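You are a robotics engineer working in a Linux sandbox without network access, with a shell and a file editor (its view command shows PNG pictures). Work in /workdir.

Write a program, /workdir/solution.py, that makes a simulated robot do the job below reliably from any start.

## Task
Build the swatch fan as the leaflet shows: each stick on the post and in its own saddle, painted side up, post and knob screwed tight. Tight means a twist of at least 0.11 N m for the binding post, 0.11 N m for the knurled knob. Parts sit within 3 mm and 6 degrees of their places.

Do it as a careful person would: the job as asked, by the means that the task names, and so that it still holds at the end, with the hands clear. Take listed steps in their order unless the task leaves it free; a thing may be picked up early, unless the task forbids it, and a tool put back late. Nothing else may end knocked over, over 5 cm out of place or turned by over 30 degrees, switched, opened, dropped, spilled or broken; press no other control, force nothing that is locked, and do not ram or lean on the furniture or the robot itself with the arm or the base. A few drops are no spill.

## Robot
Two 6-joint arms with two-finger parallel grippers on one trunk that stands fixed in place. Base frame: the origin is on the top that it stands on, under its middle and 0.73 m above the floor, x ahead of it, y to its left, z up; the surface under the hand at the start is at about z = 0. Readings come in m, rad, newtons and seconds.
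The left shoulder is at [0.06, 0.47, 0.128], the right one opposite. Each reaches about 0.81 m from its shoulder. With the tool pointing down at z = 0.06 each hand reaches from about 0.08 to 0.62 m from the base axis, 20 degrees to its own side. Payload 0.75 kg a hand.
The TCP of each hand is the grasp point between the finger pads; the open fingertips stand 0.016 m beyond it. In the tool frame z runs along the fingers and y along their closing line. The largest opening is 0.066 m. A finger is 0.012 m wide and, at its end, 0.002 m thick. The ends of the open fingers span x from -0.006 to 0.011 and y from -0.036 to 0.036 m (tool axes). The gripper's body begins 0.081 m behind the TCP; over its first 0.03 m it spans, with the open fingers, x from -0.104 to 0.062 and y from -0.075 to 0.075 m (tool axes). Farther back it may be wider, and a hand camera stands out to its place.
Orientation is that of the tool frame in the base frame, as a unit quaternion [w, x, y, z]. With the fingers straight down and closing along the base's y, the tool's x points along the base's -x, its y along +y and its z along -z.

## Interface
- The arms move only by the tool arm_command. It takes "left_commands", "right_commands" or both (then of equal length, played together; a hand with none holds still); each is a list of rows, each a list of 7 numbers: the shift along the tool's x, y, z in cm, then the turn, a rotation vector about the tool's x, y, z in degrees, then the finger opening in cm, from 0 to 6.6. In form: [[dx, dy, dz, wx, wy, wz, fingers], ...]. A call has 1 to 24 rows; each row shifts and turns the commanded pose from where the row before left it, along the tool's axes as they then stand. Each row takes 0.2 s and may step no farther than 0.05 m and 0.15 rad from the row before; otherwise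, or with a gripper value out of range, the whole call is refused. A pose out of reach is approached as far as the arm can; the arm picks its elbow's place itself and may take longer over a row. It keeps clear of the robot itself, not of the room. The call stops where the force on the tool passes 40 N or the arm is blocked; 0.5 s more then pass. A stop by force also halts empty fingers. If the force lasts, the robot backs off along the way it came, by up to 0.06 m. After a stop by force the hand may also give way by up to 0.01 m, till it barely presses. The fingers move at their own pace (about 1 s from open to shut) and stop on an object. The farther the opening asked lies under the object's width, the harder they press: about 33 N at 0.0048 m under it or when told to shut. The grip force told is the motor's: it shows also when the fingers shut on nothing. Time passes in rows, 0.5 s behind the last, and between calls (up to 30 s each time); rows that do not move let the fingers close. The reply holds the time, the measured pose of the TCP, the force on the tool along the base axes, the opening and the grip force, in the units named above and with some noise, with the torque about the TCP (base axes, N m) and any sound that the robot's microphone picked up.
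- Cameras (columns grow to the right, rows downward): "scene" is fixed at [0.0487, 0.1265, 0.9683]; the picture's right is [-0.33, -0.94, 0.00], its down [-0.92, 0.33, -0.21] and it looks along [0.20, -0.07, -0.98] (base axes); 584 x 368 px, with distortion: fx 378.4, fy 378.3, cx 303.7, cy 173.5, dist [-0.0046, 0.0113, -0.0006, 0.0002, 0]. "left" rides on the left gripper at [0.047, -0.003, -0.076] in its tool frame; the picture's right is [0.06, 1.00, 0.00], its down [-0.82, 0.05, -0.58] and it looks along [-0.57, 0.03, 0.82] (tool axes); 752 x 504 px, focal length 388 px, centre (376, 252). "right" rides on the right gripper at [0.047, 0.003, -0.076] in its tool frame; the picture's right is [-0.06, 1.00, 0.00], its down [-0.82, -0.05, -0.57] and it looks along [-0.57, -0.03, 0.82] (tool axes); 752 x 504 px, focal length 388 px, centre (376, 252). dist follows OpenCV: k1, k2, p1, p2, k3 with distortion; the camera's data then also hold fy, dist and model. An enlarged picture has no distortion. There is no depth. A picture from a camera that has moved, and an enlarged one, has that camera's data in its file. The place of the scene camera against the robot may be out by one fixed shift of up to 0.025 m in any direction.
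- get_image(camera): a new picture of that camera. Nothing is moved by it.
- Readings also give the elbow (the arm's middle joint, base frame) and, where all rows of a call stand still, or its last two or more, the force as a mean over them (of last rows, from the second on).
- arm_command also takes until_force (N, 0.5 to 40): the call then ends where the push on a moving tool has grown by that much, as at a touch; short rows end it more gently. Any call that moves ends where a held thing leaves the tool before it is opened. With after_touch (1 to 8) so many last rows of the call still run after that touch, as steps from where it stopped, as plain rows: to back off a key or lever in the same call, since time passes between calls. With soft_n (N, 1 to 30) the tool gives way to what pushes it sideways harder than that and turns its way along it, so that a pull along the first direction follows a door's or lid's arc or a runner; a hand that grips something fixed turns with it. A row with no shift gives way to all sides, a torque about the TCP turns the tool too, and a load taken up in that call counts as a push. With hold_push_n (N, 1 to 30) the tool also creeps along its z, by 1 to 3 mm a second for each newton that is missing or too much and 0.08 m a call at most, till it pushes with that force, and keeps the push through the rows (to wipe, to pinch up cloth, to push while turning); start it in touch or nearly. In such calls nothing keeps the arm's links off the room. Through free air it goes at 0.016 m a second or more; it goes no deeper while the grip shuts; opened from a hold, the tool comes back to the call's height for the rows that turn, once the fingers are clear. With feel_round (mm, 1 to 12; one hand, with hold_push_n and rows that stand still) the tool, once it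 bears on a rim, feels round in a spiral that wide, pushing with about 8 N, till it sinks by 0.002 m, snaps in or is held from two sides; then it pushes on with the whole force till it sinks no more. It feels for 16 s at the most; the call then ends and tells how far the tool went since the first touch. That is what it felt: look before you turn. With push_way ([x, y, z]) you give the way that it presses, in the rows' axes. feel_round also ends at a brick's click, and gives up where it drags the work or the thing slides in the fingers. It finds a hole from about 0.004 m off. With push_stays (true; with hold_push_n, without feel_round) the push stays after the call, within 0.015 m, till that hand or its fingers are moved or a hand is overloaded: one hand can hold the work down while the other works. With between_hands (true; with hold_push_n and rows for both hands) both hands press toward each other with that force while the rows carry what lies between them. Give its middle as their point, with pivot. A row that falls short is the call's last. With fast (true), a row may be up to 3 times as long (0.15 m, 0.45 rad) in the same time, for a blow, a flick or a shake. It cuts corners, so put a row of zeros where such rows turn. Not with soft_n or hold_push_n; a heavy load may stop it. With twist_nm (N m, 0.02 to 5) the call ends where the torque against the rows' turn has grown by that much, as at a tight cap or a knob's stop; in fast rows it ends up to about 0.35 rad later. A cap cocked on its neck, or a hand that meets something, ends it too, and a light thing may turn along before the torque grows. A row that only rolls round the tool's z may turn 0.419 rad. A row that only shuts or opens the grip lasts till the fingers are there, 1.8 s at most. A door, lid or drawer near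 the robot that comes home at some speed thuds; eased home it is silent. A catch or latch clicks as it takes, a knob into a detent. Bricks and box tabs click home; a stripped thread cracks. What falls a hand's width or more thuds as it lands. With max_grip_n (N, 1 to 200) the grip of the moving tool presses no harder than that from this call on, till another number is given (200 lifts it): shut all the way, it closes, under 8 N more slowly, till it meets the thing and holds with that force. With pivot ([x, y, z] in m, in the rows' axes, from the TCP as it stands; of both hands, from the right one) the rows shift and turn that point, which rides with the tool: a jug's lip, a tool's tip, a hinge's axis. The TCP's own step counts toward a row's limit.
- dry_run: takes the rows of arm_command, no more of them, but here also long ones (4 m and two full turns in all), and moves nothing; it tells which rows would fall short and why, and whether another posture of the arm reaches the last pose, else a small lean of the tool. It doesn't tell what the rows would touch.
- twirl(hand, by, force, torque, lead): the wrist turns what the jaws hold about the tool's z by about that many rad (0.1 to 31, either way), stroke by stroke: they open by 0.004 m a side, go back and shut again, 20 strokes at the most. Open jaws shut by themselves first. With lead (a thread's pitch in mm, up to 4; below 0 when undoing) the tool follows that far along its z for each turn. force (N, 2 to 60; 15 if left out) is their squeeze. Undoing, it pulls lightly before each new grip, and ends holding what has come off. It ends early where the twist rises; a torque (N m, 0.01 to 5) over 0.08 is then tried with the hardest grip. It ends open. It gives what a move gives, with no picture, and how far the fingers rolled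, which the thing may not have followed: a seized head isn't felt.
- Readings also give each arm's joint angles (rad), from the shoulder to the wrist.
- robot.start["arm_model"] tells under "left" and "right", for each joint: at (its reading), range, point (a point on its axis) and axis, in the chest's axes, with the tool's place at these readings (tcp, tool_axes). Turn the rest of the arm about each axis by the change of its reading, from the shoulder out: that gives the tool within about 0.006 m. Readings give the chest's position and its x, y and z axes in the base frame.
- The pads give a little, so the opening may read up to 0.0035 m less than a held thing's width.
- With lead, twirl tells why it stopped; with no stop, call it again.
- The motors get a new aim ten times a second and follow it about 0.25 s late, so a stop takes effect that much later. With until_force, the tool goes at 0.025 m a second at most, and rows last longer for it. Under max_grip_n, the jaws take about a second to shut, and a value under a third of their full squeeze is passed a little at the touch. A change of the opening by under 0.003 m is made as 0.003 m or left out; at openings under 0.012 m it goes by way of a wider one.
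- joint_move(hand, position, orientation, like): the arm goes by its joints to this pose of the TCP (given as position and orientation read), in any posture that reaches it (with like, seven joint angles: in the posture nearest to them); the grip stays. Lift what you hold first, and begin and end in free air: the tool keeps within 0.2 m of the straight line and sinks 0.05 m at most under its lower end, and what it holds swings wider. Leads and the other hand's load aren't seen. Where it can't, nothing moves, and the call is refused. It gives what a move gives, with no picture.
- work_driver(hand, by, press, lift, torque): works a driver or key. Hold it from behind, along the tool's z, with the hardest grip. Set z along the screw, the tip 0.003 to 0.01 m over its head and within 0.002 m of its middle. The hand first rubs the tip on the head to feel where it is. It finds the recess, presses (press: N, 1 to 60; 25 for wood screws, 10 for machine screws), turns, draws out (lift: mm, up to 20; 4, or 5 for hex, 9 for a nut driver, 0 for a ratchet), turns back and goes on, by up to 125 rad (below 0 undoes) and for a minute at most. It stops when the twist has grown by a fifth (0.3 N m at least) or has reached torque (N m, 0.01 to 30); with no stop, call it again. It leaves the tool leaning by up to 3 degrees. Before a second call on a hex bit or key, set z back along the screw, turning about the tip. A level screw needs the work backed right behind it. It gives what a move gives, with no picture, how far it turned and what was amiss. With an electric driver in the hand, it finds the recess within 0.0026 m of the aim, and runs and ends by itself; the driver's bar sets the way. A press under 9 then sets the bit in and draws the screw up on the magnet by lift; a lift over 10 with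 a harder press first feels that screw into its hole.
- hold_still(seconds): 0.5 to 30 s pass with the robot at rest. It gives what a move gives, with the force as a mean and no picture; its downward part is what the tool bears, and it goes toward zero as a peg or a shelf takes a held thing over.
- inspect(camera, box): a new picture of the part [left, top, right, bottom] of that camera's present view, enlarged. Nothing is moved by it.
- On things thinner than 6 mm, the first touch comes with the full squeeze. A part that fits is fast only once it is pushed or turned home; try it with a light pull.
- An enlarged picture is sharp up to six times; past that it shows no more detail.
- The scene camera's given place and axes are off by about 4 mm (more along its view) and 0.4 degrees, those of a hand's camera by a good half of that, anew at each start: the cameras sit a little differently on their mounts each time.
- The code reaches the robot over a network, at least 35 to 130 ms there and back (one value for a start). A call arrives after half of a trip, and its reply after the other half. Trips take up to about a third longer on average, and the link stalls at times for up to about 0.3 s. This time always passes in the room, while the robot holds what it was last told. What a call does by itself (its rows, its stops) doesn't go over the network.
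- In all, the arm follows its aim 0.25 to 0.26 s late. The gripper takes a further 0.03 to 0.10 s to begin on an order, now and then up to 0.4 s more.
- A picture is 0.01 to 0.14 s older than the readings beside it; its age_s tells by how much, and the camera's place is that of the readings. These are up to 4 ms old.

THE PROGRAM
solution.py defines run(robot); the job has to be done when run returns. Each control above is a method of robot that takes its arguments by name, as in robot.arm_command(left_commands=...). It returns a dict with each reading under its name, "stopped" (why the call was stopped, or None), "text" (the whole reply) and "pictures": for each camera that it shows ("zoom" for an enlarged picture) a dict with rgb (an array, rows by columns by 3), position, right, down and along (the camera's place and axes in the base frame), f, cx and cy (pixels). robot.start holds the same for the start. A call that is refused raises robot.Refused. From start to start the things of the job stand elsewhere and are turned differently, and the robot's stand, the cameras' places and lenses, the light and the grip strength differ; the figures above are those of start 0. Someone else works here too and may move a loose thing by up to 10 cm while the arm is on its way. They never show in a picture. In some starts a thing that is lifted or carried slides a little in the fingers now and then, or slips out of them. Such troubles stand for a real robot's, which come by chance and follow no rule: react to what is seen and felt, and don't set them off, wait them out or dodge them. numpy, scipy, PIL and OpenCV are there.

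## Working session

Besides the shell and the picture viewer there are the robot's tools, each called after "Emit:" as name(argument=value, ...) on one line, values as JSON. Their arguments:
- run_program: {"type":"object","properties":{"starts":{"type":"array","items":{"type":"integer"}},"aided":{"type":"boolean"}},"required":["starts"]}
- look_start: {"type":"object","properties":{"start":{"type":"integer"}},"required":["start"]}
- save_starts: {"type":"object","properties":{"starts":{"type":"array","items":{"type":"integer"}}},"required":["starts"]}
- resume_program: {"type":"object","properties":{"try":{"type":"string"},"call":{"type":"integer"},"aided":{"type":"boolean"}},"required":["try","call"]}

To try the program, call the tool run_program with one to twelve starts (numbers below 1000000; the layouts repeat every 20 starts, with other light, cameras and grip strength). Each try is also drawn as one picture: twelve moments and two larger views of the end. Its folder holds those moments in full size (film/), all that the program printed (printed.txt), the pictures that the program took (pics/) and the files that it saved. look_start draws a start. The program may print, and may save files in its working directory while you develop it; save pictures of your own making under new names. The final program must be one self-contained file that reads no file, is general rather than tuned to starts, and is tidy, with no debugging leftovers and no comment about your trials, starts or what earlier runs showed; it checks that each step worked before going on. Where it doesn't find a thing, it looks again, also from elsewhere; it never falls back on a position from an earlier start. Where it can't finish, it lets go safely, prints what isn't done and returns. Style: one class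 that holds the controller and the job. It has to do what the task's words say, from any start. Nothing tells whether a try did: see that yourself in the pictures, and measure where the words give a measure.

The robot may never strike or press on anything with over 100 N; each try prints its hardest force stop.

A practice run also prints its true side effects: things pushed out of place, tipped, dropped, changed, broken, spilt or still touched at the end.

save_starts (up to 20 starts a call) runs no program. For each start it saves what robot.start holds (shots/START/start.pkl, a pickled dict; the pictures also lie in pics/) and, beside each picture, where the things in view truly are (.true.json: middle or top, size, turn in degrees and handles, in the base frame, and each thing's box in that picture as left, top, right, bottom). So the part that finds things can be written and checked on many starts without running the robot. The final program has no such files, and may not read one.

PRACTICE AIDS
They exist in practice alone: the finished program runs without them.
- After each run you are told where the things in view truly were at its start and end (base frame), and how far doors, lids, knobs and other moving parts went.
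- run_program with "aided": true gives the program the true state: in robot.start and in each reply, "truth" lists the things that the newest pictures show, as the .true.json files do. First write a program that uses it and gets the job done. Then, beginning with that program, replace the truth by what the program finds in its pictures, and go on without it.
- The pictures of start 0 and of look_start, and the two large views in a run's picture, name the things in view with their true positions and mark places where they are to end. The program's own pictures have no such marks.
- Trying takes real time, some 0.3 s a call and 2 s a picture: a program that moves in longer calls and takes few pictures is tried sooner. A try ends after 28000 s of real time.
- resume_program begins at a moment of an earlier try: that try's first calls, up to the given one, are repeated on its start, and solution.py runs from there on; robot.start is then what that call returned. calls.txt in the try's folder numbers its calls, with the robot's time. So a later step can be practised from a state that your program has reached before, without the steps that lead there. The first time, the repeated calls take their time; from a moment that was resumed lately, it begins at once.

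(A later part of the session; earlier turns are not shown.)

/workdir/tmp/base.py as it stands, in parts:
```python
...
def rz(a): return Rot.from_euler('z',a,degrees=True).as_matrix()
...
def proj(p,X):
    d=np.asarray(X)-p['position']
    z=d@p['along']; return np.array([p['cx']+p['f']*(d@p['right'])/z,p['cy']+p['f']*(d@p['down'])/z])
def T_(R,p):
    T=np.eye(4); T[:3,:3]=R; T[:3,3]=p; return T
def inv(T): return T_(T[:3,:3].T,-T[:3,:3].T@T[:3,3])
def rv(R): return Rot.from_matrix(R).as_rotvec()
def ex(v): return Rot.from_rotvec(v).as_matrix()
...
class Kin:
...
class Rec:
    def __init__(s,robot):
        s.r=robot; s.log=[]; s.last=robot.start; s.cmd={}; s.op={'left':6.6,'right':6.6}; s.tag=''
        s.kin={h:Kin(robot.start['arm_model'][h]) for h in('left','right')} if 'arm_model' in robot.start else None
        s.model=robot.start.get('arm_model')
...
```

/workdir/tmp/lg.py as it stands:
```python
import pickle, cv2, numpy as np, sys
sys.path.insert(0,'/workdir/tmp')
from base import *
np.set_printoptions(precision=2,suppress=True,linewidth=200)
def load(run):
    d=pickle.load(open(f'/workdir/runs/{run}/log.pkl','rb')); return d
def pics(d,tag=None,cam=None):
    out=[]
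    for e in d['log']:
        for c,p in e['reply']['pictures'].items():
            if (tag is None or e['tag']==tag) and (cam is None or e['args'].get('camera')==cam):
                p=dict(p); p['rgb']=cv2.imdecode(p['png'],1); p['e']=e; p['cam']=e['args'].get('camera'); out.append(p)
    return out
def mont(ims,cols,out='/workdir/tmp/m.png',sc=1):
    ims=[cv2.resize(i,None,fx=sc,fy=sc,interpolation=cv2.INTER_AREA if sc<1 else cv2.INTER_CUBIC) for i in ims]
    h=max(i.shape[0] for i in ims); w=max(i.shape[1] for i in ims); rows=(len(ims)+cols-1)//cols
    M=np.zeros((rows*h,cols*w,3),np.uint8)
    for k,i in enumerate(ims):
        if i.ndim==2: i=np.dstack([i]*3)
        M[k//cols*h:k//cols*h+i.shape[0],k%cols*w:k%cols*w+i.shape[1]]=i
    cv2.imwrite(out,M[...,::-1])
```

View /workdir/tmp/m.png

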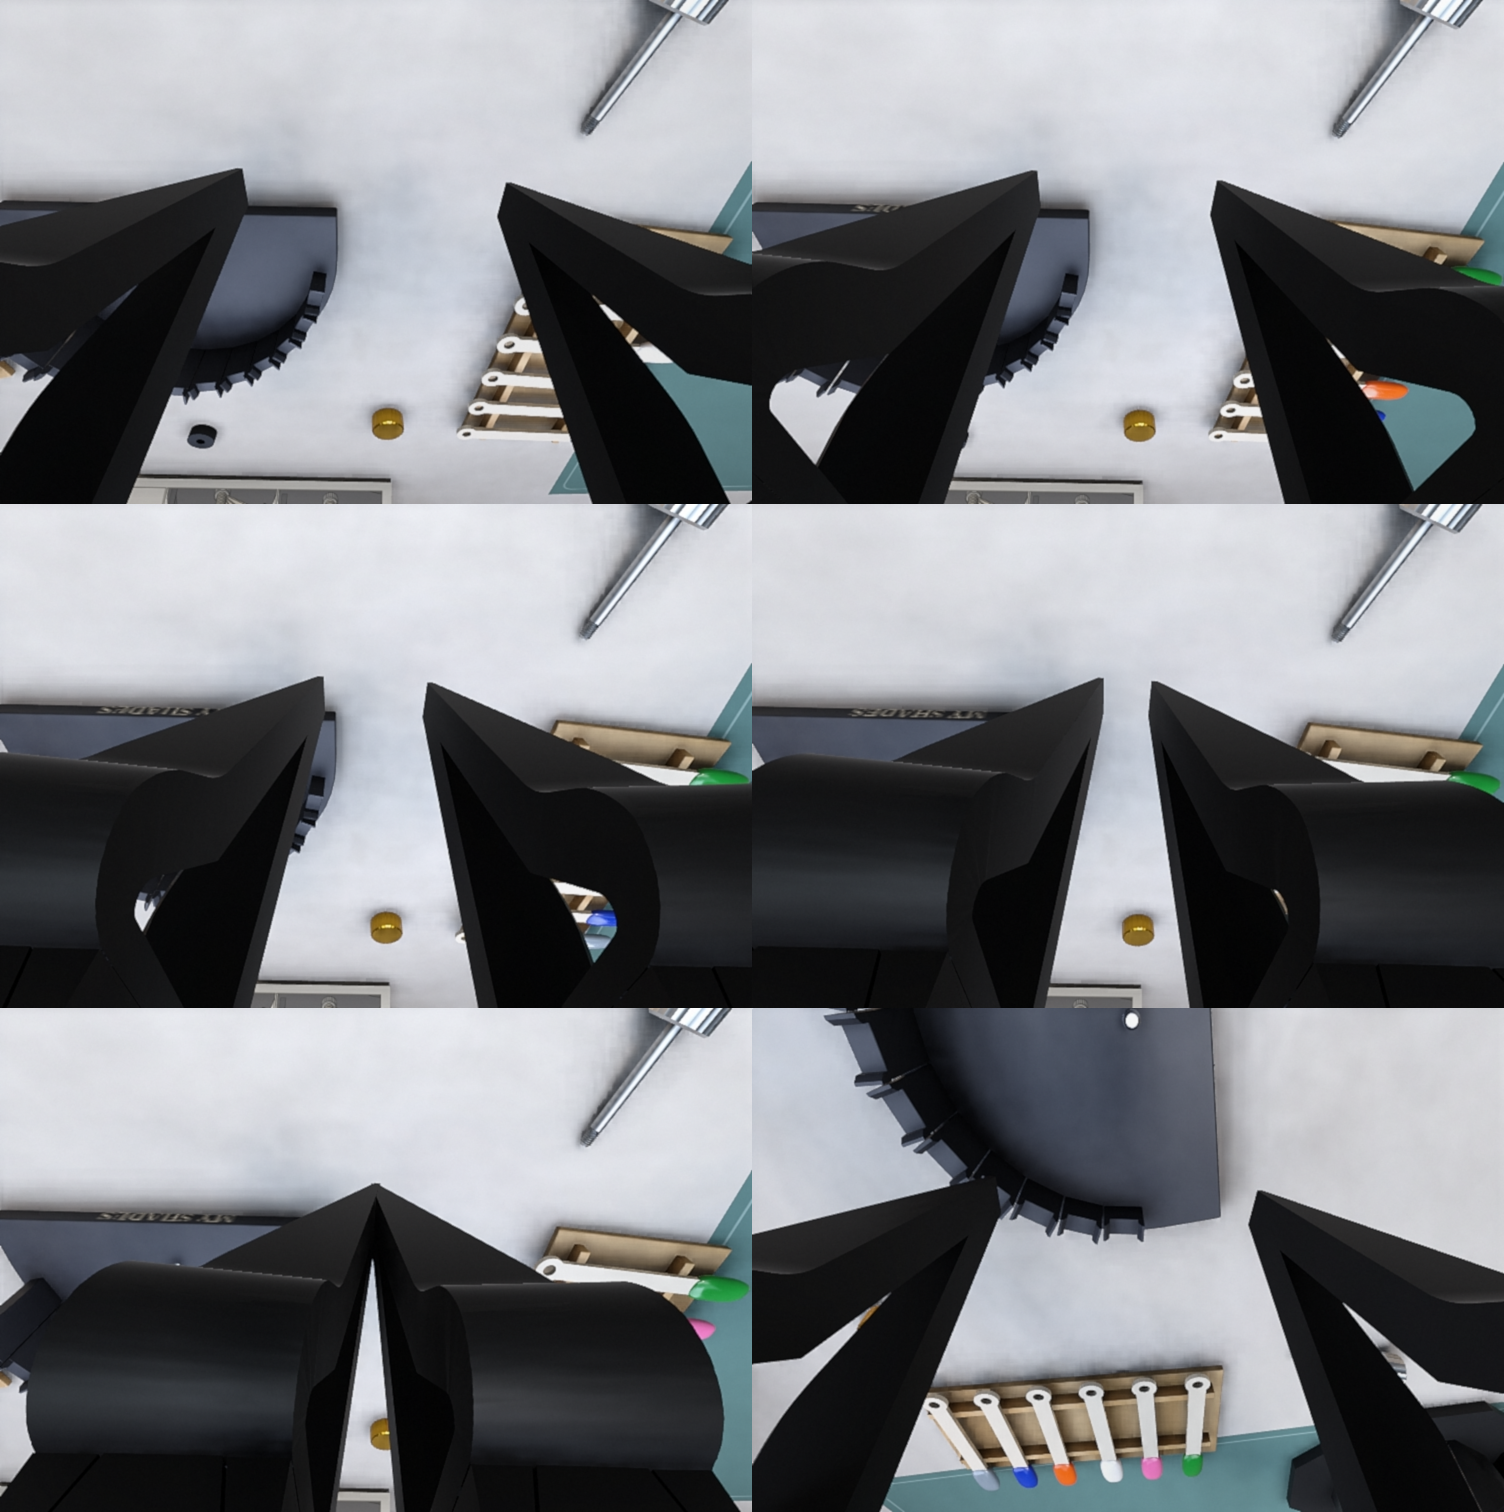

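```bash
cd /workdir; cat > tmp/vis.py <<'E'
import numpy as np, cv2
from scipy.spatial import ConvexHull
from base import *
class Solid:
    def __init__(s,V,draw=True):
        s.V=np.array(V,float); H=ConvexHull(s.V); eq=H.equations
        s.planes=eq[np.unique(np.round(eq,5)+0.0,axis=0,return_index=True)[1]]
        E=[]
        for f,(tri,nb) in enumerate(zip(H.simplices,H.neighbors)):
            for k,g in enumerate(nb):
                if g>f and eq[f,:3]@eq[g,:3]<0.9999: E.append([*np.delete(tri,k),f,g])
        E=np.array(E); s.E=E[:,:2]; s.N=eq[E[:,2:]]; s.draw=draw
        s.sharp=(s.N[:,0,:3]*s.N[:,1,:3]).sum(1)<0.9
def prism(poly,z0,z1): return [[x,y,z] for z in (z0,z1) for x,y in poly]
def ring(r,z,n=24): 
    a=np.arange(n)*2*np.pi/n; return np.c_[r*np.cos(a),r*np.sin(a),np.full(n,z)]
def hidden(P,c,solids):
    hid=np.zeros(len(P),bool); L=np.linalg.norm(P-c,axis=1)
    for s in solids:
        a=P@s.planes[:,:3].T+s.planes[:,3]+2e-5; b=s.planes[:,:3]@c+s.planes[:,3]+2e-5
        with np.errstate(all='ignore'): t=a/(a-b)
        t0=np.where(a>0,np.where(b>0,2,t),0).max(1); t1=np.where((b>0)&(a<=0),t,1).min(1)
        hid|=(t1-t0)*L>1e-4
    return hid
def samples(solids,c,step):
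    idx=[]
    for k,s in enumerate(solids):
        if not s.draw: continue
        fr=(s.N[...,:3]@c+s.N[...,3])>0
        for e in np.nonzero((fr[:,0]!=fr[:,1])|(s.sharp&fr.any(1)))[0]:
            a,b=s.E[e]; L=np.linalg.norm(s.V[a]-s.V[b]); n=max(1,int(round(L/step)))
            idx+=[(k,a,b,(i+.5)/n) for i in range(n)]
    off=np.cumsum([0]+[len(s.V) for s in solids]); I=np.array(idx)
    ia=(off[I[:,0].astype(int)]+I[:,1]).astype(int); ib=(off[I[:,0].astype(int)]+I[:,2]).astype(int); t=I[:,3:4]
    V=np.vstack([s.V for s in solids]); P=V[ia]*(1-t)+V[ib]*t
    ok=~hidden(P,c,solids)
    return ia[ok],ib[ok],t[ok]
def camT(p): return T_(Rot.from_matrix(np.c_[p['right'],p['down'],p['along']]).as_matrix(),p['position'])
def pr(p,C,P):
    X=(P-C[:3,3])@C[:3,:3]; return X[:,:2]/X[:,2:]*p['f']+[p['cx']-.5,p['cy']-.5]
def lift(rgb): 
    return cv2.GaussianBlur(np.log(rgb.astype(np.float32).mean(2)+25),(0,0),0.7)
def peaks(G,uv,tn,R):
    n=np.c_[-tn[:,1],tn[:,0]]; s=np.arange(-R-1.5,R+2,0.5); prof=0
    for o in(-1.5,0,1.5):
        Q=(uv+tn*o)[:,None]+s[None,:,None]*n[:,None]
        prof=prof+cv2.remap(G,Q[...,0].astype('f'),Q[...,1].astype('f'),cv2.INTER_LINEAR,borderMode=cv2.BORDER_REPLICATE)/3
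    prof=np.exp(prof); g=abs(prof[:,2:]-prof[:,:-2]); rel=g/prof[:,1:-1]; s=s[1:-1]
    m=g[:,1:-1]; pk=(m>g[:,:-2])&(m>=g[:,2:])
    off=0.5*(g[:,:-2]-g[:,2:])/np.minimum(g[:,:-2]-2*m+g[:,2:],-1e-9)
    st=np.where(pk,np.clip((rel[:,1:-1]-0.015)/0.08,0,1),0)
    return n,s[1:-1]+0.5*np.where(pk,off,0),st
def fingermask(p,op):
    g=p['rgb'].max(2); return None
def draw(p,C,P,sc=1,col=(255,0,0),im=None):
    if im is None: im=cv2.resize((255*(p['rgb']/255.)**0.6).astype(np.uint8),None,fx=sc,fy=sc,interpolation=cv2.INTER_CUBIC)
    for u,v in (pr(p,C,P)+.5)*sc-.5:
        if 0<=u<im.shape[1]-1 and 0<=v<im.shape[0]-1: im[int(u+.5),int(v+.5)]=col
    return im
def move(C,d):
    return C@T_(ex(d[3:]),d[:3])
PAR=dict(h0=10,R=88,back=28,bw=80,a0=77,da=14,r1=75,r2=83,w=9,z0=22,dz=3,g=6.3,h1=3,g2=8,h2=7.5,wc=9,sr=3,sh=19,st=2)
def stand_V(k):
    m={a:b/1000 for a,b in k.items()}
    a=np.radians(np.linspace(-90,90,37))
    out=[np.array(prism([(m['R']*np.cos(t),m['R']*np.sin(t)) for t in a]+[(-m['back'],m['bw']),(-m['back'],-m['bw'])],0,m['h0']))]
    for i in range(12):
        R=rz(k['a0']-k['da']*i); z=m['z0']+m['dz']*i
        out.append(np.array(prism([(r,t) for r in(m['r1'],m['r2']) for t in(-m['w'],m['w'])],m['h0']-1e-3*0,z))@R.T)
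        for sg in(-1,1):
            out.append(np.array([[r,sg*t,z+h] for r in(m['r1'],m['r2']) for t,h in((m['g'],0),(m['g'],m['h1']),(m['g2'],m['h2']),(m['wc'],m['h2']),(m['wc'],0))])@R.T)
    out.append(np.vstack([ring(m['sr'],m['h0']),ring(m['sr'],m['sh']-0.0015),ring(m['st'],m['sh'])]))
    return out
def coarse(p,C,P,A,B,rad):
    G=lift(p['rgb']); s=max(1,int(rad/40)); G=cv2.GaussianBlur(G,(0,0),1.2*s)
    gx=cv2.Sobel(G,5,1,0)/8*s; gy=cv2.Sobel(G,5,0,1)/8*s
    uv=pr(p,C,P); tn=pr(p,C,B)-pr(p,C,A); tn/=np.linalg.norm(tn,axis=1)[:,None]+1e-9
    H,W=G.shape; best=[]
    sh=np.arange(-rad,rad+1,2*s)
    D=np.stack(np.meshgrid(sh,sh),-1).reshape(-1,2); sc=np.zeros(len(D))
    for (u,v),(tx,ty) in zip(np.round(uv).astype(int),tn):
        x=u+D[:,0];y=v+D[:,1]; ok=(x>=0)&(x<W)&(y>=0)&(y<H); x=x[ok];y=y[ok]
        sc[ok]+=np.minimum(np.maximum(abs(-gx[y,x]*ty+gy[y,x]*tx)-abs(gx[y,x]*tx+gy[y,x]*ty),0),0.06)
    d=D[sc.argmax()]/p['f']
    return move(C,np.r_[0,0,0,d[1],-d[0],0])
def measure(p,C,solids,R,step,mask=None):
    V=np.vstack([s.V for s in solids]); ia,ib,t=samples(solids,C[:3,3],step)
    P=V[ia]*(1-t)+V[ib]*t; uv=pr(p,C,P); tn=pr(p,C,V[ib])-pr(p,C,V[ia]); L=np.linalg.norm(tn,axis=1); tn/=L[:,None]+1e-9
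    H,W=p['rgb'].shape[:2]; ok=(uv[:,0]>2)&(uv[:,0]<W-3)&(uv[:,1]>2)&(uv[:,1]<H-3)&(L>2.5)
    if mask is not None: ok[ok]=~mask[uv[ok,1].astype(int),uv[ok,0].astype(int)]
    if 'G' not in p: p['G']=lift(p['rgb'])
    n,s,st=peaks(p['G'],uv[ok],tn[ok],R)
    return ia[ok],ib[ok],t[ok],P[ok],uv[ok],n,s,st
def jac(p,C,P,uv,n):
    return np.stack([((pr(p,move(C,np.eye(6)[k]*1e-5),P)-uv)*n).sum(1)/1e-5 for k in range(6)],1)
def assign(s,st,pred,sig):
    w=st*np.exp(-0.5*((s-pred[:,None])/sig)**2); W=w.sum(1)
    return (w*s).sum(1)/(W+1e-9),W/(W+0.3)
def fit(p,C,solids,sigs=(6,4,2.5,1.5,1,0.7),step=0.002,mask=None,prior=(0.01,0.08)):
    C0=C.copy(); Pi=np.diag(1/np.repeat(prior,3)**2)
    for sig in sigs:
        ia,ib,t,P,uv,n,s,st=measure(p,C,solids,int(sig*2.5+2),step,mask); J=jac(p,C,P,uv,n); d=np.zeros(6)
        D=inv(C0)@C; x=np.r_[D[:3,3],rv(D[:3,:3])]
        for it in range(6):
            y,w=assign(s,st,J@d,sig); ww=w/sig**2*0.2
            A=J.T@(J*ww[:,None])+Pi; d=np.linalg.solve(A,J.T@(ww*y)-Pi@x)
        C=move(C,d)
    return C,w.mean(),len(w),np.sqrt(np.diag(np.linalg.inv(A)))
E
cat > tmp/f1.py <<'E'
from lg import *; from vis import *
import json
from PIL import Image
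def lp(n):
    p=json.load(open(f'/workdir/runs/004_start0/pics/{n}.json')); p={k:np.array(v) for k,v in p.items()}; p['rgb']=np.array(Image.open(f'/workdir/runs/004_start0/pics/{n}.png').convert('RGB')); return p
sol=[Solid(v) for v in stand_V(PAR)]; V=np.vstack([s.V for s in sol]); ims=[]
for n in ('004_zoom','019_left','025_left'):
    p=lp(n); C=camT(p); C[:3,3]-=[0.245,0.065,0]
    ia,ib,t=samples(sol,C[:3,3],0.002); P=V[ia]*(1-t)+V[ib]*t
    C1=coarse(p,C,P,V[ia],V[ib],70)
    C2,q,m,sd=fit(p,C1,sol); D=inv(C)@C2; print(n,q,m,D[:3,3]*1e3,np.degrees(rv(D[:3,:3])))
    ia,ib,t=samples(sol,C2[:3,3],0.0003); P=V[ia]*(1-t)+V[ib]*t
    ims.append(draw(p,C2,P,2))
mont([ims[0],ims[1][50:550,150:1318],ims[2][300:850,230:1398]],1)
E
cd tmp; python3 f1.py
```

```text
004_zoom 0.6076915273780552 1606 [-0.29 17.37 -2.27] [ 0.75  0.53 -0.28]Traceback (most recent call last):
  File "/workdir/tmp/f1.py", line 13, in <module>
    ims.append(draw(p,C2,P,2))
               ~~~~^^^^^^^^^^
  File "/workdir/tmp/vis.py", line 58, in draw
    if 0<=u<im.shape[1]-1 and 0<=v<im.shape[0]-1: im[int(u+.5),int(v+.5)]=col
                                                  ~~^^^^^^^^^^^^^^^^^^^^^
IndexError: index 998 is out of bounds for axis 0 with size 744
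```

View /workdir/tmp/m.png

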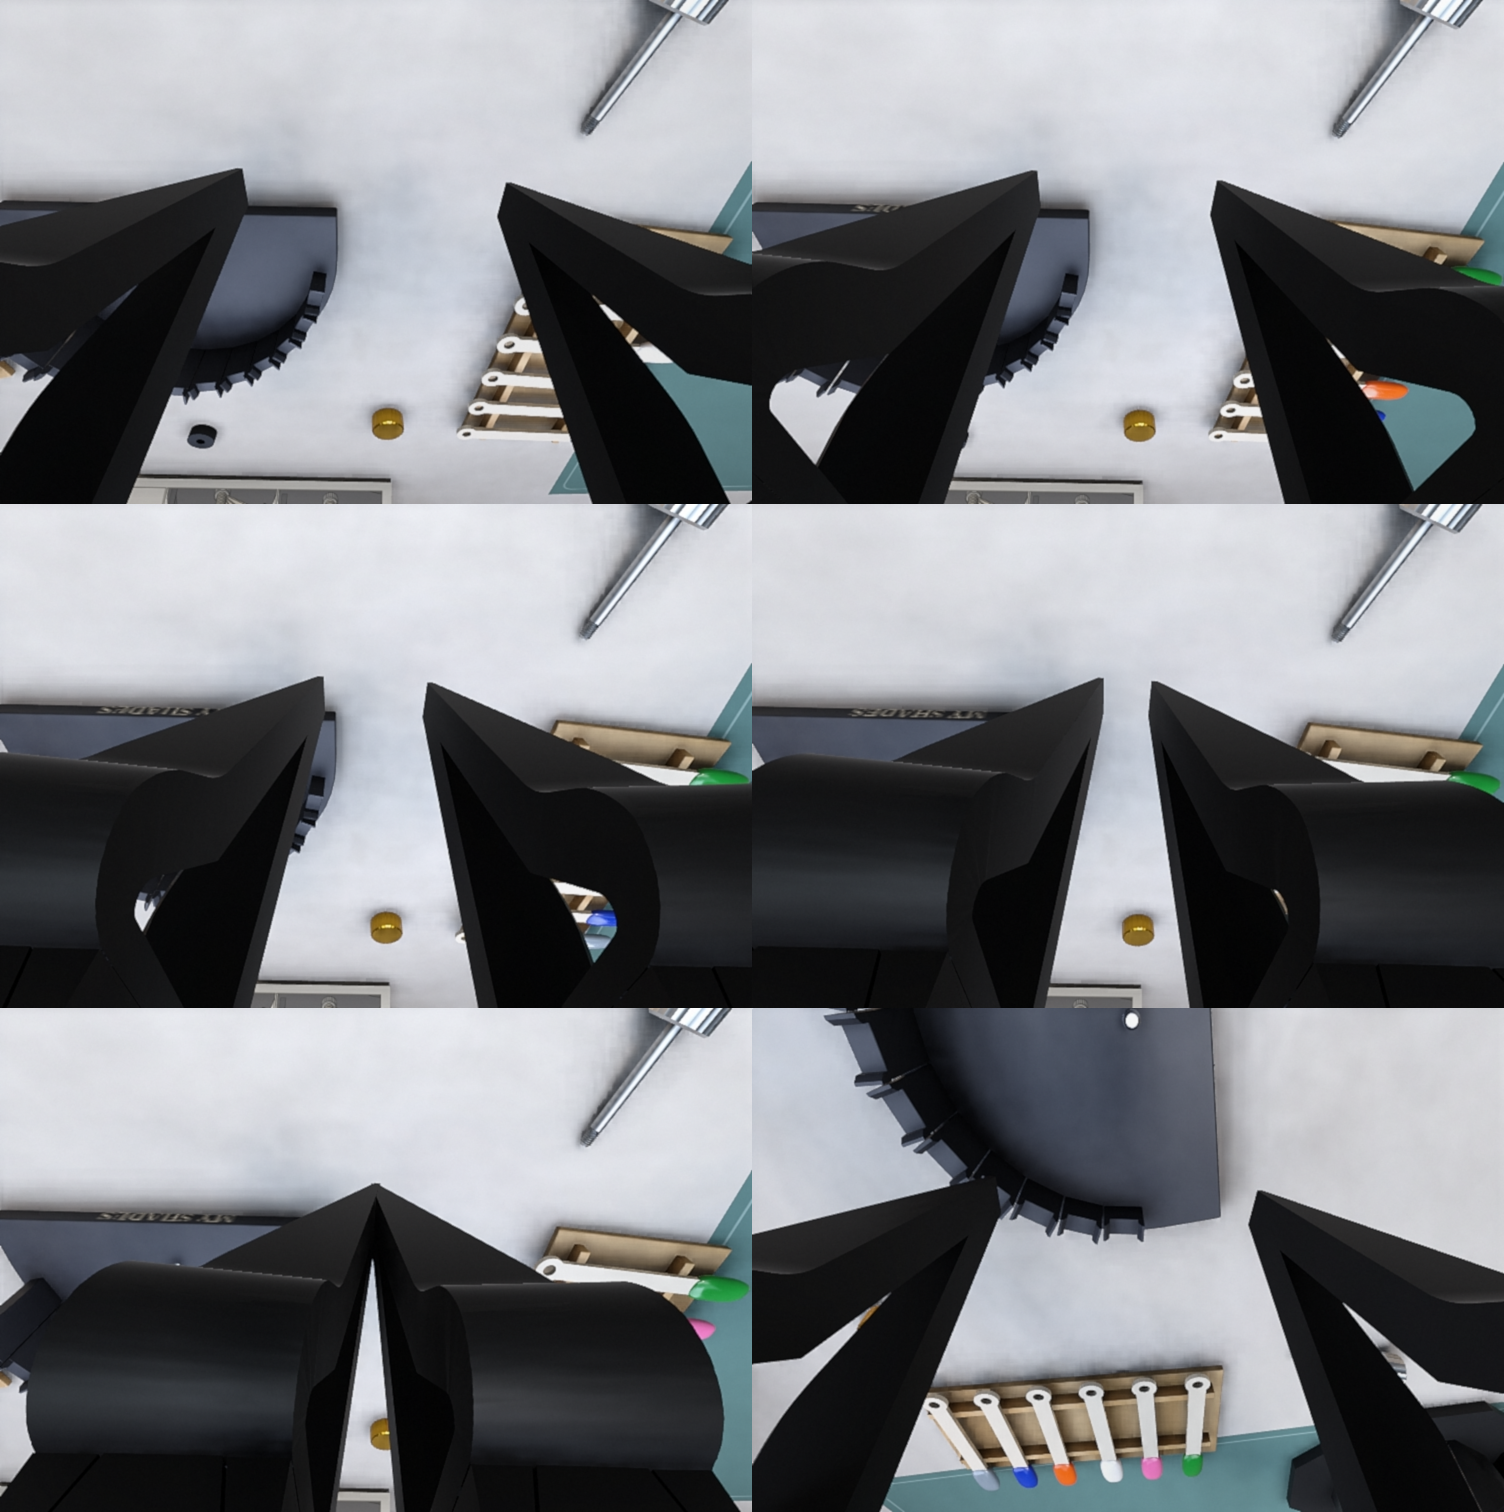

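```bash
cd /workdir/tmp; sed -i 's/im\[int(u+.5),int(v+.5)\]=col/im[int(v+.5),int(u+.5)]=col/' vis.py; rm m.png; python3 f1.py
```

```text
004_zoom 0.6076915273780552 1606 [-0.29 17.37 -2.27] [ 0.75  0.53 -0.28]
019_left 0.5270289122756671 1457 [4.69 1.49 1.56] [0.93 0.67 1.74]
025_left 0.5117222038836874 1474 [ 7.84 -2.28  3.58] [0.69 1.   1.88]
```

View /workdir/tmp/m.png

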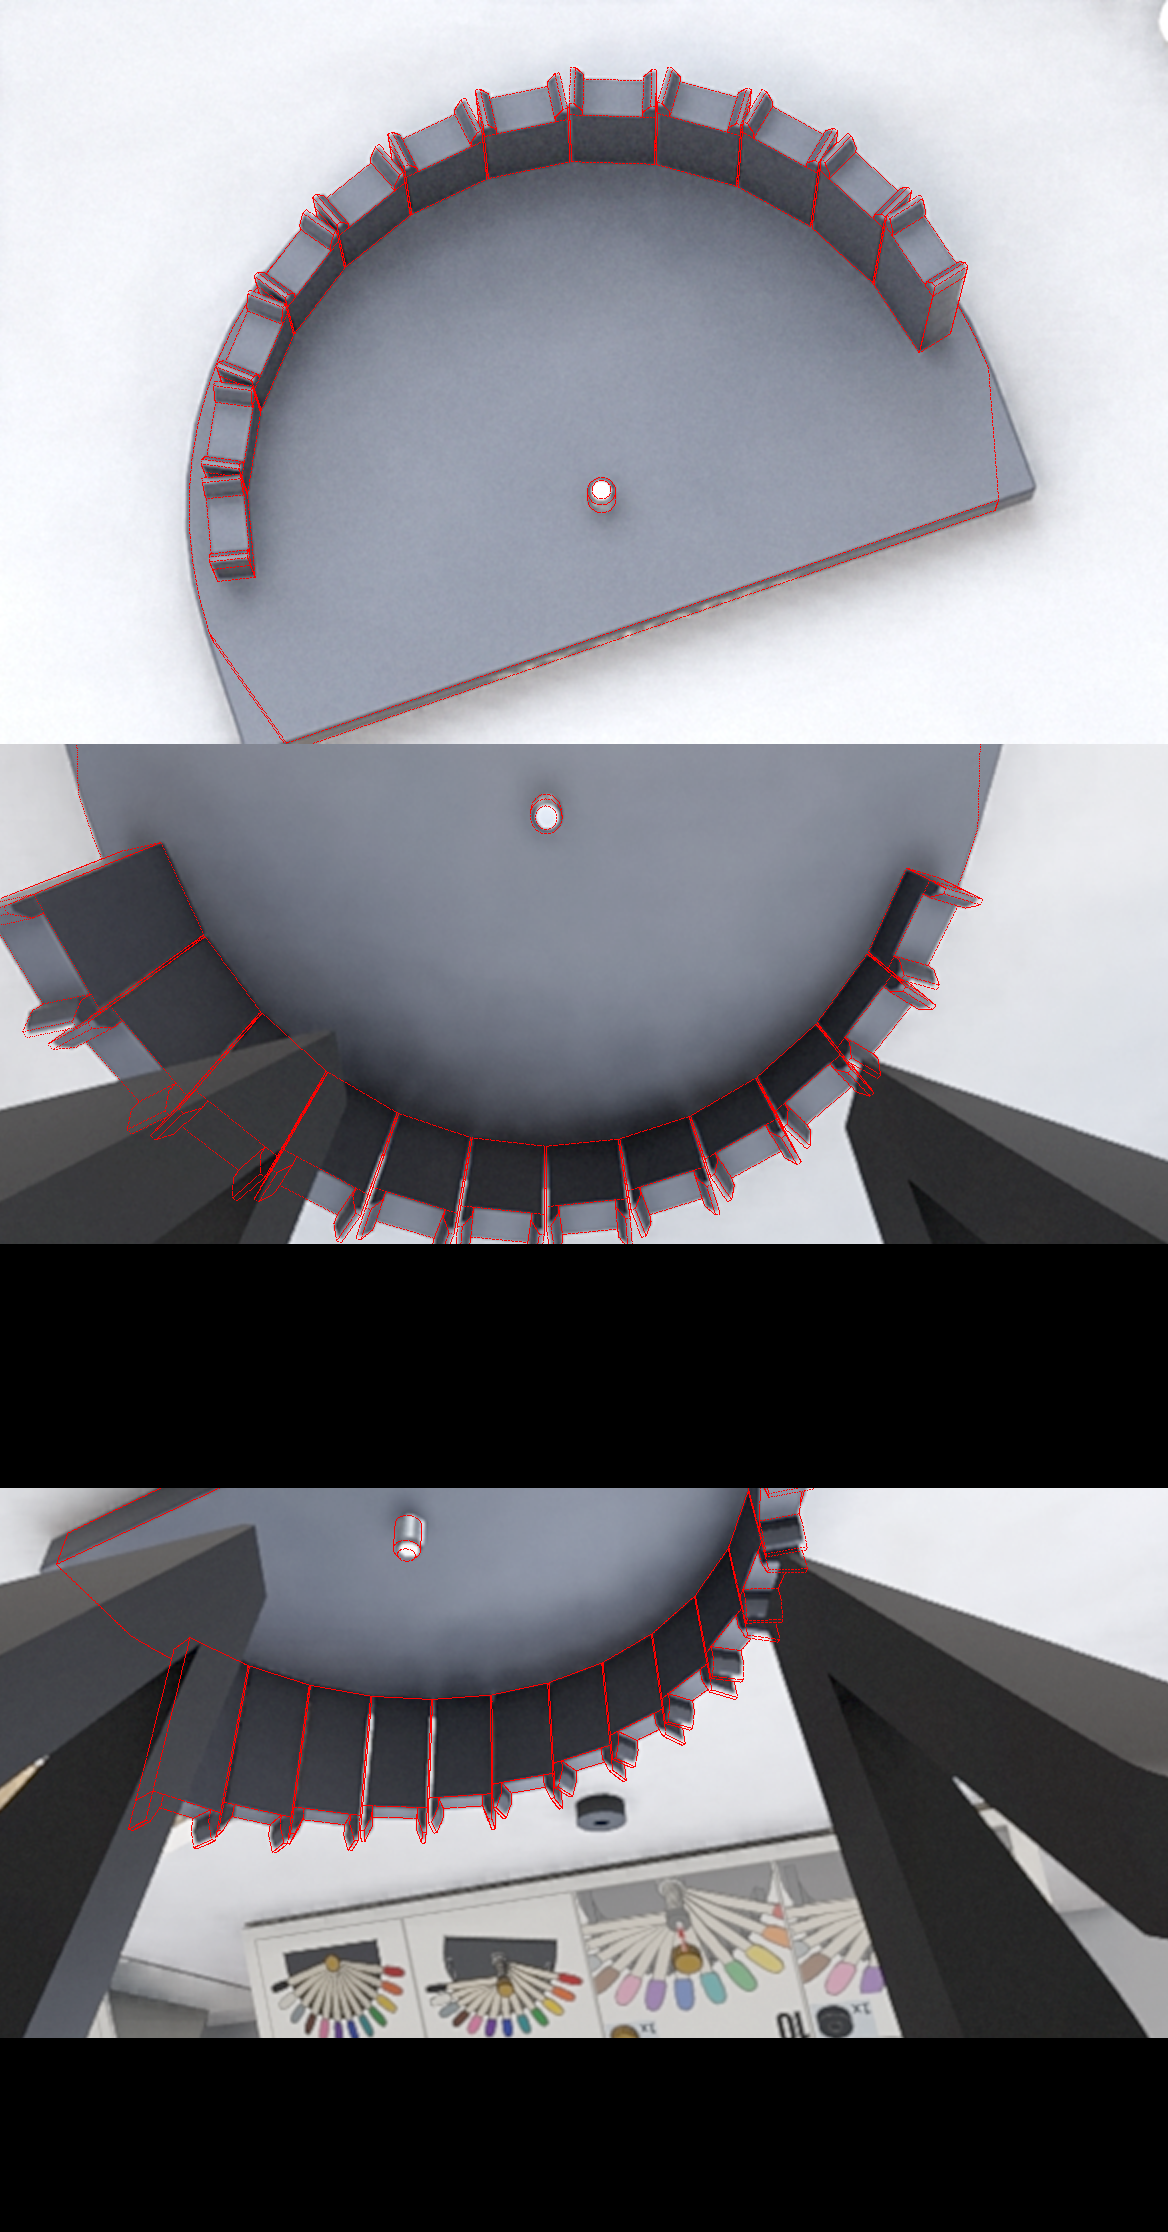

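```bash
cd /workdir/tmp; cat > f2.py <<'E'
from lg import *; from vis import *
from scipy.optimize import least_squares
# nominal mounts
def mount(d,h):
    p=d['pictures'][h]; m=d['arm_model'][h]; k=Kin(m); return inv(k.T0)@camT(p)
S=[pickle.load(open(f'/workdir/shots/{s}/start.pkl','rb')) for s in range(20)]
np.set_printoptions(precision=4)
M={}
for h in('left','right'):
    A=np.array([np.r_[mount(d,h)[:3,3]*1e3,np.degrees(rv(mount(d,h)[:3,:3]))] for d in S]); print(h,A.mean(0),A.std(0))
    M[h]=T_(ex(np.radians(A.mean(0)[3:])),A.mean(0)[:3]/1e3); print(M[h])
views=[]
for s,d in enumerate(S):
    for h in M: views.append((dict(d['pictures'][h]),(s,h),d[h+'_opening']))
for s in (0,1):
    d=load(f'006_start{s}')
    for p in pics(d,'fing'): views.append((p,(s,p['cam']),p['e']['last'][p['cam']+'_opening']))
keys=sorted({v[1] for v in views})
# initial vertices by triangulation
def tri(obs):
    p=views[0][0]
    def f(x): return np.concatenate([pr(p,M['left'],np.array([[x[0],-(x[1]+op/2),x[2]]]))[0]-uv for op,uv in obs])
    r=least_squares(f,[0,0,0.]); return r.x
A=tri([(.0661,(241,169)),(.0122,(350,174))]);B=tri([(.0661,(247,203)),(.0122,(351,208))]); print(A*1e3,B*1e3)
def line(obs,z,x0):
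    p=views[0][0]
    def f(x):
        o=[]
        for op,a,uv in obs:
            q=pr(p,M['left'],np.array([[a[0],-(a[1]+op/2),a[2]],[x[0],-(x[1]+op/2),z]])); t=q[1]-q[0]; t/=np.linalg.norm(t); e=np.array(uv)-q[0]; o.append(t[0]*e[1]-t[1]*e[0])
        return o
    return np.r_[least_squares(f,x0).x,z]
C=line([(.0661,B,(127,503)),(.0122,B,(299,503))],-0.025,[-0.01,0.003]);D=line([(.0661,A,(0,230)),(.0122,A,(165,264))],-0.012,[0.01,0.015]); print(C*1e3,D*1e3)
V=np.array([D,A+[0,.001,0],A,B,B,C]); V0=V.copy(); off={k:np.zeros(6) for k in keys}
tt=[np.linspace(.05,.95,25),np.linspace(.2,.8,8),np.linspace(.03,.95,25)]
def pts(V,op):
    P=[];Tn=[]
    for sg in(-1,1):
        W=(V+[0,op/2,0])*[1,sg,1]
        for k in range(3):
            P.append(W[2*k]+tt[k][:,None]*(W[2*k+1]-W[2*k])); Tn.append(np.repeat([W[2*k+1]-W[2*k]],len(tt[k]),0))
    return np.vstack(P),np.vstack(Tn)
def cam(k,o): return T_(ex(o[3:])@M[k[1]][:3,:3],M[k[1]][:3,3]+o[:3])
for sig in(12,8,5,3,2,1.5,1,0.7,0.7):
    n=18+6*len(keys); H=np.zeros((n,n)); g=np.zeros(n); res=[]
    for p,k,op in views:
        if 'G' not in p: p['G']=lift(p['rgb'])
        P,Tn=pts(V,op); Cc=cam(k,off[k]); uv=pr(p,Cc,P); tn=pr(p,Cc,P+Tn*.01)-uv; tn/=np.linalg.norm(tn,axis=1)[:,None]
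        nn,s,st=peaks(p['G'],uv,tn,int(2.5*sig+2))
        Q=uv[:,None]+s[...,None]*nn[:,None]; 
        val=lambda o: cv2.remap(p['G'],(Q+o*nn[:,None])[...,0].astype('f'),(Q+o*nn[:,None])[...,1].astype('f'),1,borderMode=1)
        st=st*(abs(val(2.5)-val(-2.5))>0.6)
        y,w=assign(s,st,np.zeros(len(uv)),sig); w*=(uv[:,0]>3)&(uv[:,0]<748)&(uv[:,1]<500)
        J=np.zeros((len(uv),n))
        for j in range(18): J[:,j]=((pr(p,Cc,pts(V+np.eye(18)[j].reshape(6,3)*1e-6,op)[0])-uv)*nn).sum(1)/1e-6
        b=18+6*keys.index(k)
        for j in range(6): J[:,b+j]=((pr(p,cam(k,off[k]+np.eye(6)[j]*1e-6),P)-uv)*nn).sum(1)/1e-6
        ww=w/sig**2; H+=J.T@(J*ww[:,None]); g+=J.T@(ww*y); res.append([np.sqrt((w*y*y).sum()/w.sum()),w.mean()])
    pi=np.r_[np.full(18,1/0.003**2),np.tile([1/0.0015**2]*3+[1/0.003**2]*3,len(keys))]; x=np.r_[(V-V0).ravel(),np.concatenate([off[k] for k in keys])]
    d=np.linalg.solve(H+np.diag(pi),g-pi*x); V=V+d[:18].reshape(6,3)
    for i,k in enumerate(keys): off[k]=off[k]+d[18+6*i:24+6*i]
    print(sig,np.mean(res,0))
np.set_printoptions(precision=2)
print(V*1e3); O=np.array([off[k] for k in keys])*[1e3,1e3,1e3,57.3,57.3,57.3]; print(O[:8]); print(O[0::2].mean(0),O[1::2].mean(0),O.std(0),abs(O).max(0)); print(np.array(res)[-20:].T)
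pickle.dump(dict(M=M,V=V,cams={k:cam(k,off[k]) for k in keys}),open('fing.pkl','wb'))
E
python3 f2.py
```

```text
left [ 47.0132  -2.6524 -74.8024 -28.0735 -26.4447  83.6222] [0.2985 0.3523 0.1301 0.0508 0.0336 0.0587]
[[ 0.0599 -0.8167 -0.5739  0.047 ]
 [ 0.9982  0.049   0.0344 -0.0027]
 [ 0.0001 -0.5749  0.8182 -0.0748]
 [ 0.      0.      0.      1.    ]]
right [ 47.1598   2.8664 -75.4548 -26.8656 -28.5211  90.2064] [0.4567 0.3669 0.1132 0.0493 0.041  0.0592]
[[-0.0597 -0.8168 -0.5739  0.0472]
 [ 0.9982 -0.0489 -0.0343  0.0029]
 [-0.     -0.5749  0.8182 -0.0755]
 [ 0.      0.      0.      1.    ]]
[ 6.7084  0.5308 15.5639] [-2.3821  0.0203 14.7591]
[-15.5923   3.0643 -25.    ] [ 13.1221   9.3396 -12.    ]
12 [7.8033 0.6929]
8 [2.3784 0.7127]
5 [1.3187 0.7209]
3 [0.7421 0.7189]
2 [0.5151 0.7115]
1.5 [0.4069 0.7039]
1 [0.328 0.691]
0.7 [0.28   0.6782]
0.7 [0.2589 0.6799]
[[ 14.39  12.12 -10.48]
 [  9.36   0.14  15.44]
 [  6.71  -0.03  15.73]
 [ -2.4   -0.19  15.38]
 [ -1.38  -0.05  14.39]
 [-15.55   3.89 -24.93]]
[[ 1.8   0.06  0.11 -0.15  0.05  0.11]
 [-0.21 -0.17 -1.69 -0.1  -0.04  0.14]
 [ 2.89 -0.48 -1.14 -0.12  0.03  0.01]
 [ 1.84 -0.54 -3.76  0.18  0.07  0.21]
 [-0.49  1.74  2.65 -0.22 -0.03 -0.  ]
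 [-2.44 -0.42  1.63  0.05 -0.   -0.  ]
 [-1.31 -0.03  0.87 -0.05 -0.03 -0.09]
 [-0.28  0.46  4.18  0.1  -0.03 -0.11]]
[-0.1   0.06  0.67 -0.11 -0.02 -0.09] [ 0.04  0.24 -0.69  0.05  0.01  0.12] [1.66 1.28 2.65 0.12 0.07 0.15] [3.51 3.03 4.99 0.33 0.16 0.3 ]
[[0.24 0.43 0.61 0.45 0.77 0.28 0.4  0.56 0.41 0.83 0.14 0.19 0.36 0.44 0.87 0.18 0.2  0.37 0.47 0.93]
 [0.7  0.67 0.54 0.71 0.33 0.66 0.64 0.64 0.73 0.33 0.77 0.74 0.61 0.46 0.24 0.74 0.72 0.55 0.55 0.23]]
```

```bash
cd /workdir/tmp; cat >> vis.py <<'E'
FOUT=np.array([[0.0144,0.0121,-0.0105],[0.0085,0.0003,0.0157],[-0.0024,-0.0002,0.0154],[-0.0156,0.0039,-0.025]])
def fmask(p,M,op,grow=5):
    H,W=p['rgb'].shape[:2]; m=np.zeros((H,W),np.uint8)
    for sg in(-1,1):
        D,A,B,C=FOUT; Q=np.array([[0.018,0.06,-0.03],A+(D-A)*1.5,A,B,B+(C-B)*1.4,[-0.02,0.06,-0.04]])
        uv=pr(p,M,(Q+[0,op/2,0])*[1,sg,1]); cv2.fillPoly(m,[np.round(uv).astype(np.int32)],1)
    return cv2.dilate(m,np.ones((2*grow+1,)*2,np.uint8))>0
E
cat > f3.py <<'E'
from lg import *; from vis import *
import json
from PIL import Image
F=pickle.load(open('fing.pkl','rb'))
K=dict(PAR,bw=88)
sol=[Solid(v) for v in stand_V(K)]; V=np.vstack([s.V for s in sol])
views=[]
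for s,stud in((0,[0.245,0.065,0]),(1,[0.245,-0.035,0])):
    d=load(f'006_start{s}')
    for p in pics(d,'stand')+pics(d,'small'):
        p['s']=s; C=camT(p); C[:3,3]-=stud; p['C0']=C; p['mask']=fmask(p,F['cams'][s,p['cam']],0.066)
        ia,ib,t=samples(sol,C[:3,3],0.004); P=V[ia]*(1-t)+V[ib]*t
        p['C'],q,m,sd=fit(p,coarse(p,C,P,V[ia],V[ib],50),sol,mask=p['mask'],step=0.003); p['q']=q; views.append(p)
print(np.array([p['q'] for p in views]))
def lp(n):
    p=json.load(open(f'/workdir/runs/004_start0/pics/{n}.json')); p={k:np.array(v) for k,v in p.items()}; p['rgb']=np.array(Image.open(f'/workdir/runs/004_start0/pics/{n}.png').convert('RGB')); return p
extra=[]
for n in ('004_zoom','019_left','025_left'):
    p=lp(n); C=camT(p); C[:3,3]-=[0.245,0.065,0]; p['mask']=fmask(p,F['cams'][0,'left'],0.066) if 'left' in n else None
    ia,ib,t=samples(sol,C[:3,3],0.002); P=V[ia]*(1-t)+V[ib]*t
    p['C']=fit(p,coarse(p,C,P,V[ia],V[ib],70),sol,mask=p['mask'])[0]; p['q']=1; extra.append(p)
for n,b in(('021_zoom',1),('029_zoom',2)):
    p=lp(n); p['mask']=None; p['C']=fit(p,extra[b]['C'],sol,step=0.001,prior=(0.001,0.01))[0]; p['q']=1; extra.append(p)
names=[k for k in K if k not in('R','bw')]
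use=[p for p in views if p['e']['tag']=='stand'][::3]+extra
for sig in(2,1.5,1,1,0.7,0.7):
    sol=[Solid(v) for v in stand_V(K)]; V=np.vstack([s.V for s in sol]); dV=[(np.vstack(stand_V(dict(K,**{k:K[k]+1e-3})))-V)/1e-3 for k in names]
    H=np.eye(len(names))*1.0; g=np.zeros(len(names)); keep=[]
    for p in use:
        ia,ib,t,P,uv,n,s,st=measure(p,p['C'],sol,int(2.5*sig+2),0.001,p['mask']); Jc=jac(p,p['C'],P,uv,n)
        Jp=np.stack([((pr(p,p['C'],P+1e-3*(d[ia]*(1-t)+d[ib]*t))-uv)*n).sum(1)/1e-3 for d in dV],1)
        y,w=assign(s,st,np.zeros(len(uv)),sig); w=w/sig**2
        A=np.linalg.inv(Jc.T@(Jc*w[:,None])+np.eye(6)*1e3); Bm=Jc.T@(Jp*w[:,None]); gc=Jc.T@(w*y)
        H+=Jp.T@(Jp*w[:,None])-Bm.T@A@Bm; g+=Jp.T@(w*y)-Bm.T@A@gc; keep.append((A,Bm,gc))
    d=1.5*np.linalg.solve(H,g)
    for p,(A,Bm,gc) in zip(use,keep): p['C']=move(p['C'],A@(1.5*gc-Bm@d))
    for k,x in zip(names,d): K[k]+=x
    print(sig,{k:round(float(v),2) for k,v in K.items()})
pickle.dump((K,[{k:v for k,v in p.items() if k not in('G','rgb')} for p in views]),open('stand.pkl','wb'))
E
time python3 f3.py
```

```text
[0.62 0.61 0.63 0.6  0.63 0.61 0.64 0.6  0.62 0.6  0.62 0.59 0.61 0.58 0.63 0.59 0.62 0.61 0.64 0.59 0.62 0.63 0.6  0.62 0.64 0.62 0.65 0.61 0.64 0.62 0.63 0.6  0.66 0.63 0.65 0.65 0.64 0.65 0.66
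 0.63 0.62 0.62 0.66 0.66 0.76 0.64 0.64 0.5  0.62 0.61 0.61 0.6  0.6  0.6  0.6  0.6  0.6  0.61 0.6  0.6  0.61 0.62 0.63 0.63 0.63 0.63 0.62 0.62 0.63 0.63 0.63 0.63 0.62 0.62 0.63 0.6  0.64 0.61
 0.63 0.61 0.65 0.62 0.64 0.6  0.65 0.58 0.63 0.58 0.63 0.6  0.63 0.6  0.67 0.6  0.66 0.63 0.62 0.64 0.62 0.6  0.61 0.6  0.62 0.61 0.62 0.6  0.61 0.59 0.61 0.59 0.6  0.58 0.63 0.59 0.61 0.59 0.63
 0.58 0.61 0.62 0.6  0.61 0.58 0.57 0.59 0.57 0.58 0.58 0.58 0.57 0.57 0.58 0.58 0.58 0.58 0.61 0.61 0.6  0.59 0.59 0.6  0.6  0.61 0.62 0.61 0.61 0.61 0.62]
2 {'h0': 9.6, 'R': 88.0, 'back': 27.55, 'bw': 88.0, 'a0': 76.82, 'da': 13.96, 'r1': 74.48, 'r2': 82.16, 'w': 9.02, 'z0': 22.0, 'dz': 3.09, 'g': 6.27, 'h1': 2.91, 'g2': 8.16, 'h2': 6.21, 'wc': 8.93, 'sr': 2.48, 'sh': 18.53, 'st': 1.59}
1.5 {'h0': 10.54, 'R': 88.0, 'back': 27.51, 'bw': 88.0, 'a0': 76.82, 'da': 13.96, 'r1': 74.51, 'r2': 82.38, 'w': 9.01, 'z0': 22.78, 'dz': 3.1, 'g': 6.15, 'h1': 2.95, 'g2': 8.31, 'h2': 6.11, 'wc': 8.91, 'sr': 2.27, 'sh': 18.53, 'st': 1.59}
1 {'h0': 11.12, 'R': 88.0, 'back': 27.53, 'bw': 88.0, 'a0': 76.9, 'da': 13.97, 'r1': 74.45, 'r2': 82.31, 'w': 8.93, 'z0': 23.31, 'dz': 3.1, 'g': 6.18, 'h1': 3.16, 'g2': 8.48, 'h2': 6.19, 'wc': 8.85, 'sr': 1.92, 'sh': 19.33, 'st': 2.41}
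1 {'h0': 11.06, 'R': 88.0, 'back': 27.55, 'bw': 88.0, 'a0': 76.94, 'da': 13.98, 'r1': 74.47, 'r2': 82.35, 'w': 8.87, 'z0': 23.22, 'dz': 3.1, 'g': 6.18, 'h1': 3.27, 'g2': 8.69, 'h2': 6.22, 'wc': 8.84, 'sr': 1.62, 'sh': 19.35, 'st': 2.01}
0.7 {'h0': 11.29, 'R': 88.0, 'back': 27.67, 'bw': 88.0, 'a0': 77.06, 'da': 14.0, 'r1': 74.45, 'r2': 82.33, 'w': 8.74, 'z0': 23.4, 'dz': 3.1, 'g': 6.2, 'h1': 3.4, 'g2': 8.8, 'h2': 6.24, 'wc': 8.8, 'sr': 1.3, 'sh': 19.36, 'st': 1.89}
0.7 {'h0': 11.15, 'R': 88.0, 'back': 27.72, 'bw': 88.0, 'a0': 77.04, 'da': 14.0, 'r1': 74.46, 'r2': 82.34, 'w': 8.72, 'z0': 23.27, 'dz': 3.1, 'g': 6.2, 'h1': 3.41, 'g2': 8.79, 'h2': 6.18, 'wc': 8.8, 'sr': 1.02, 'sh': 19.35, 'st': 1.98}
real	0m41.106s
user	0m45.505s
sys	0m0.749s
```

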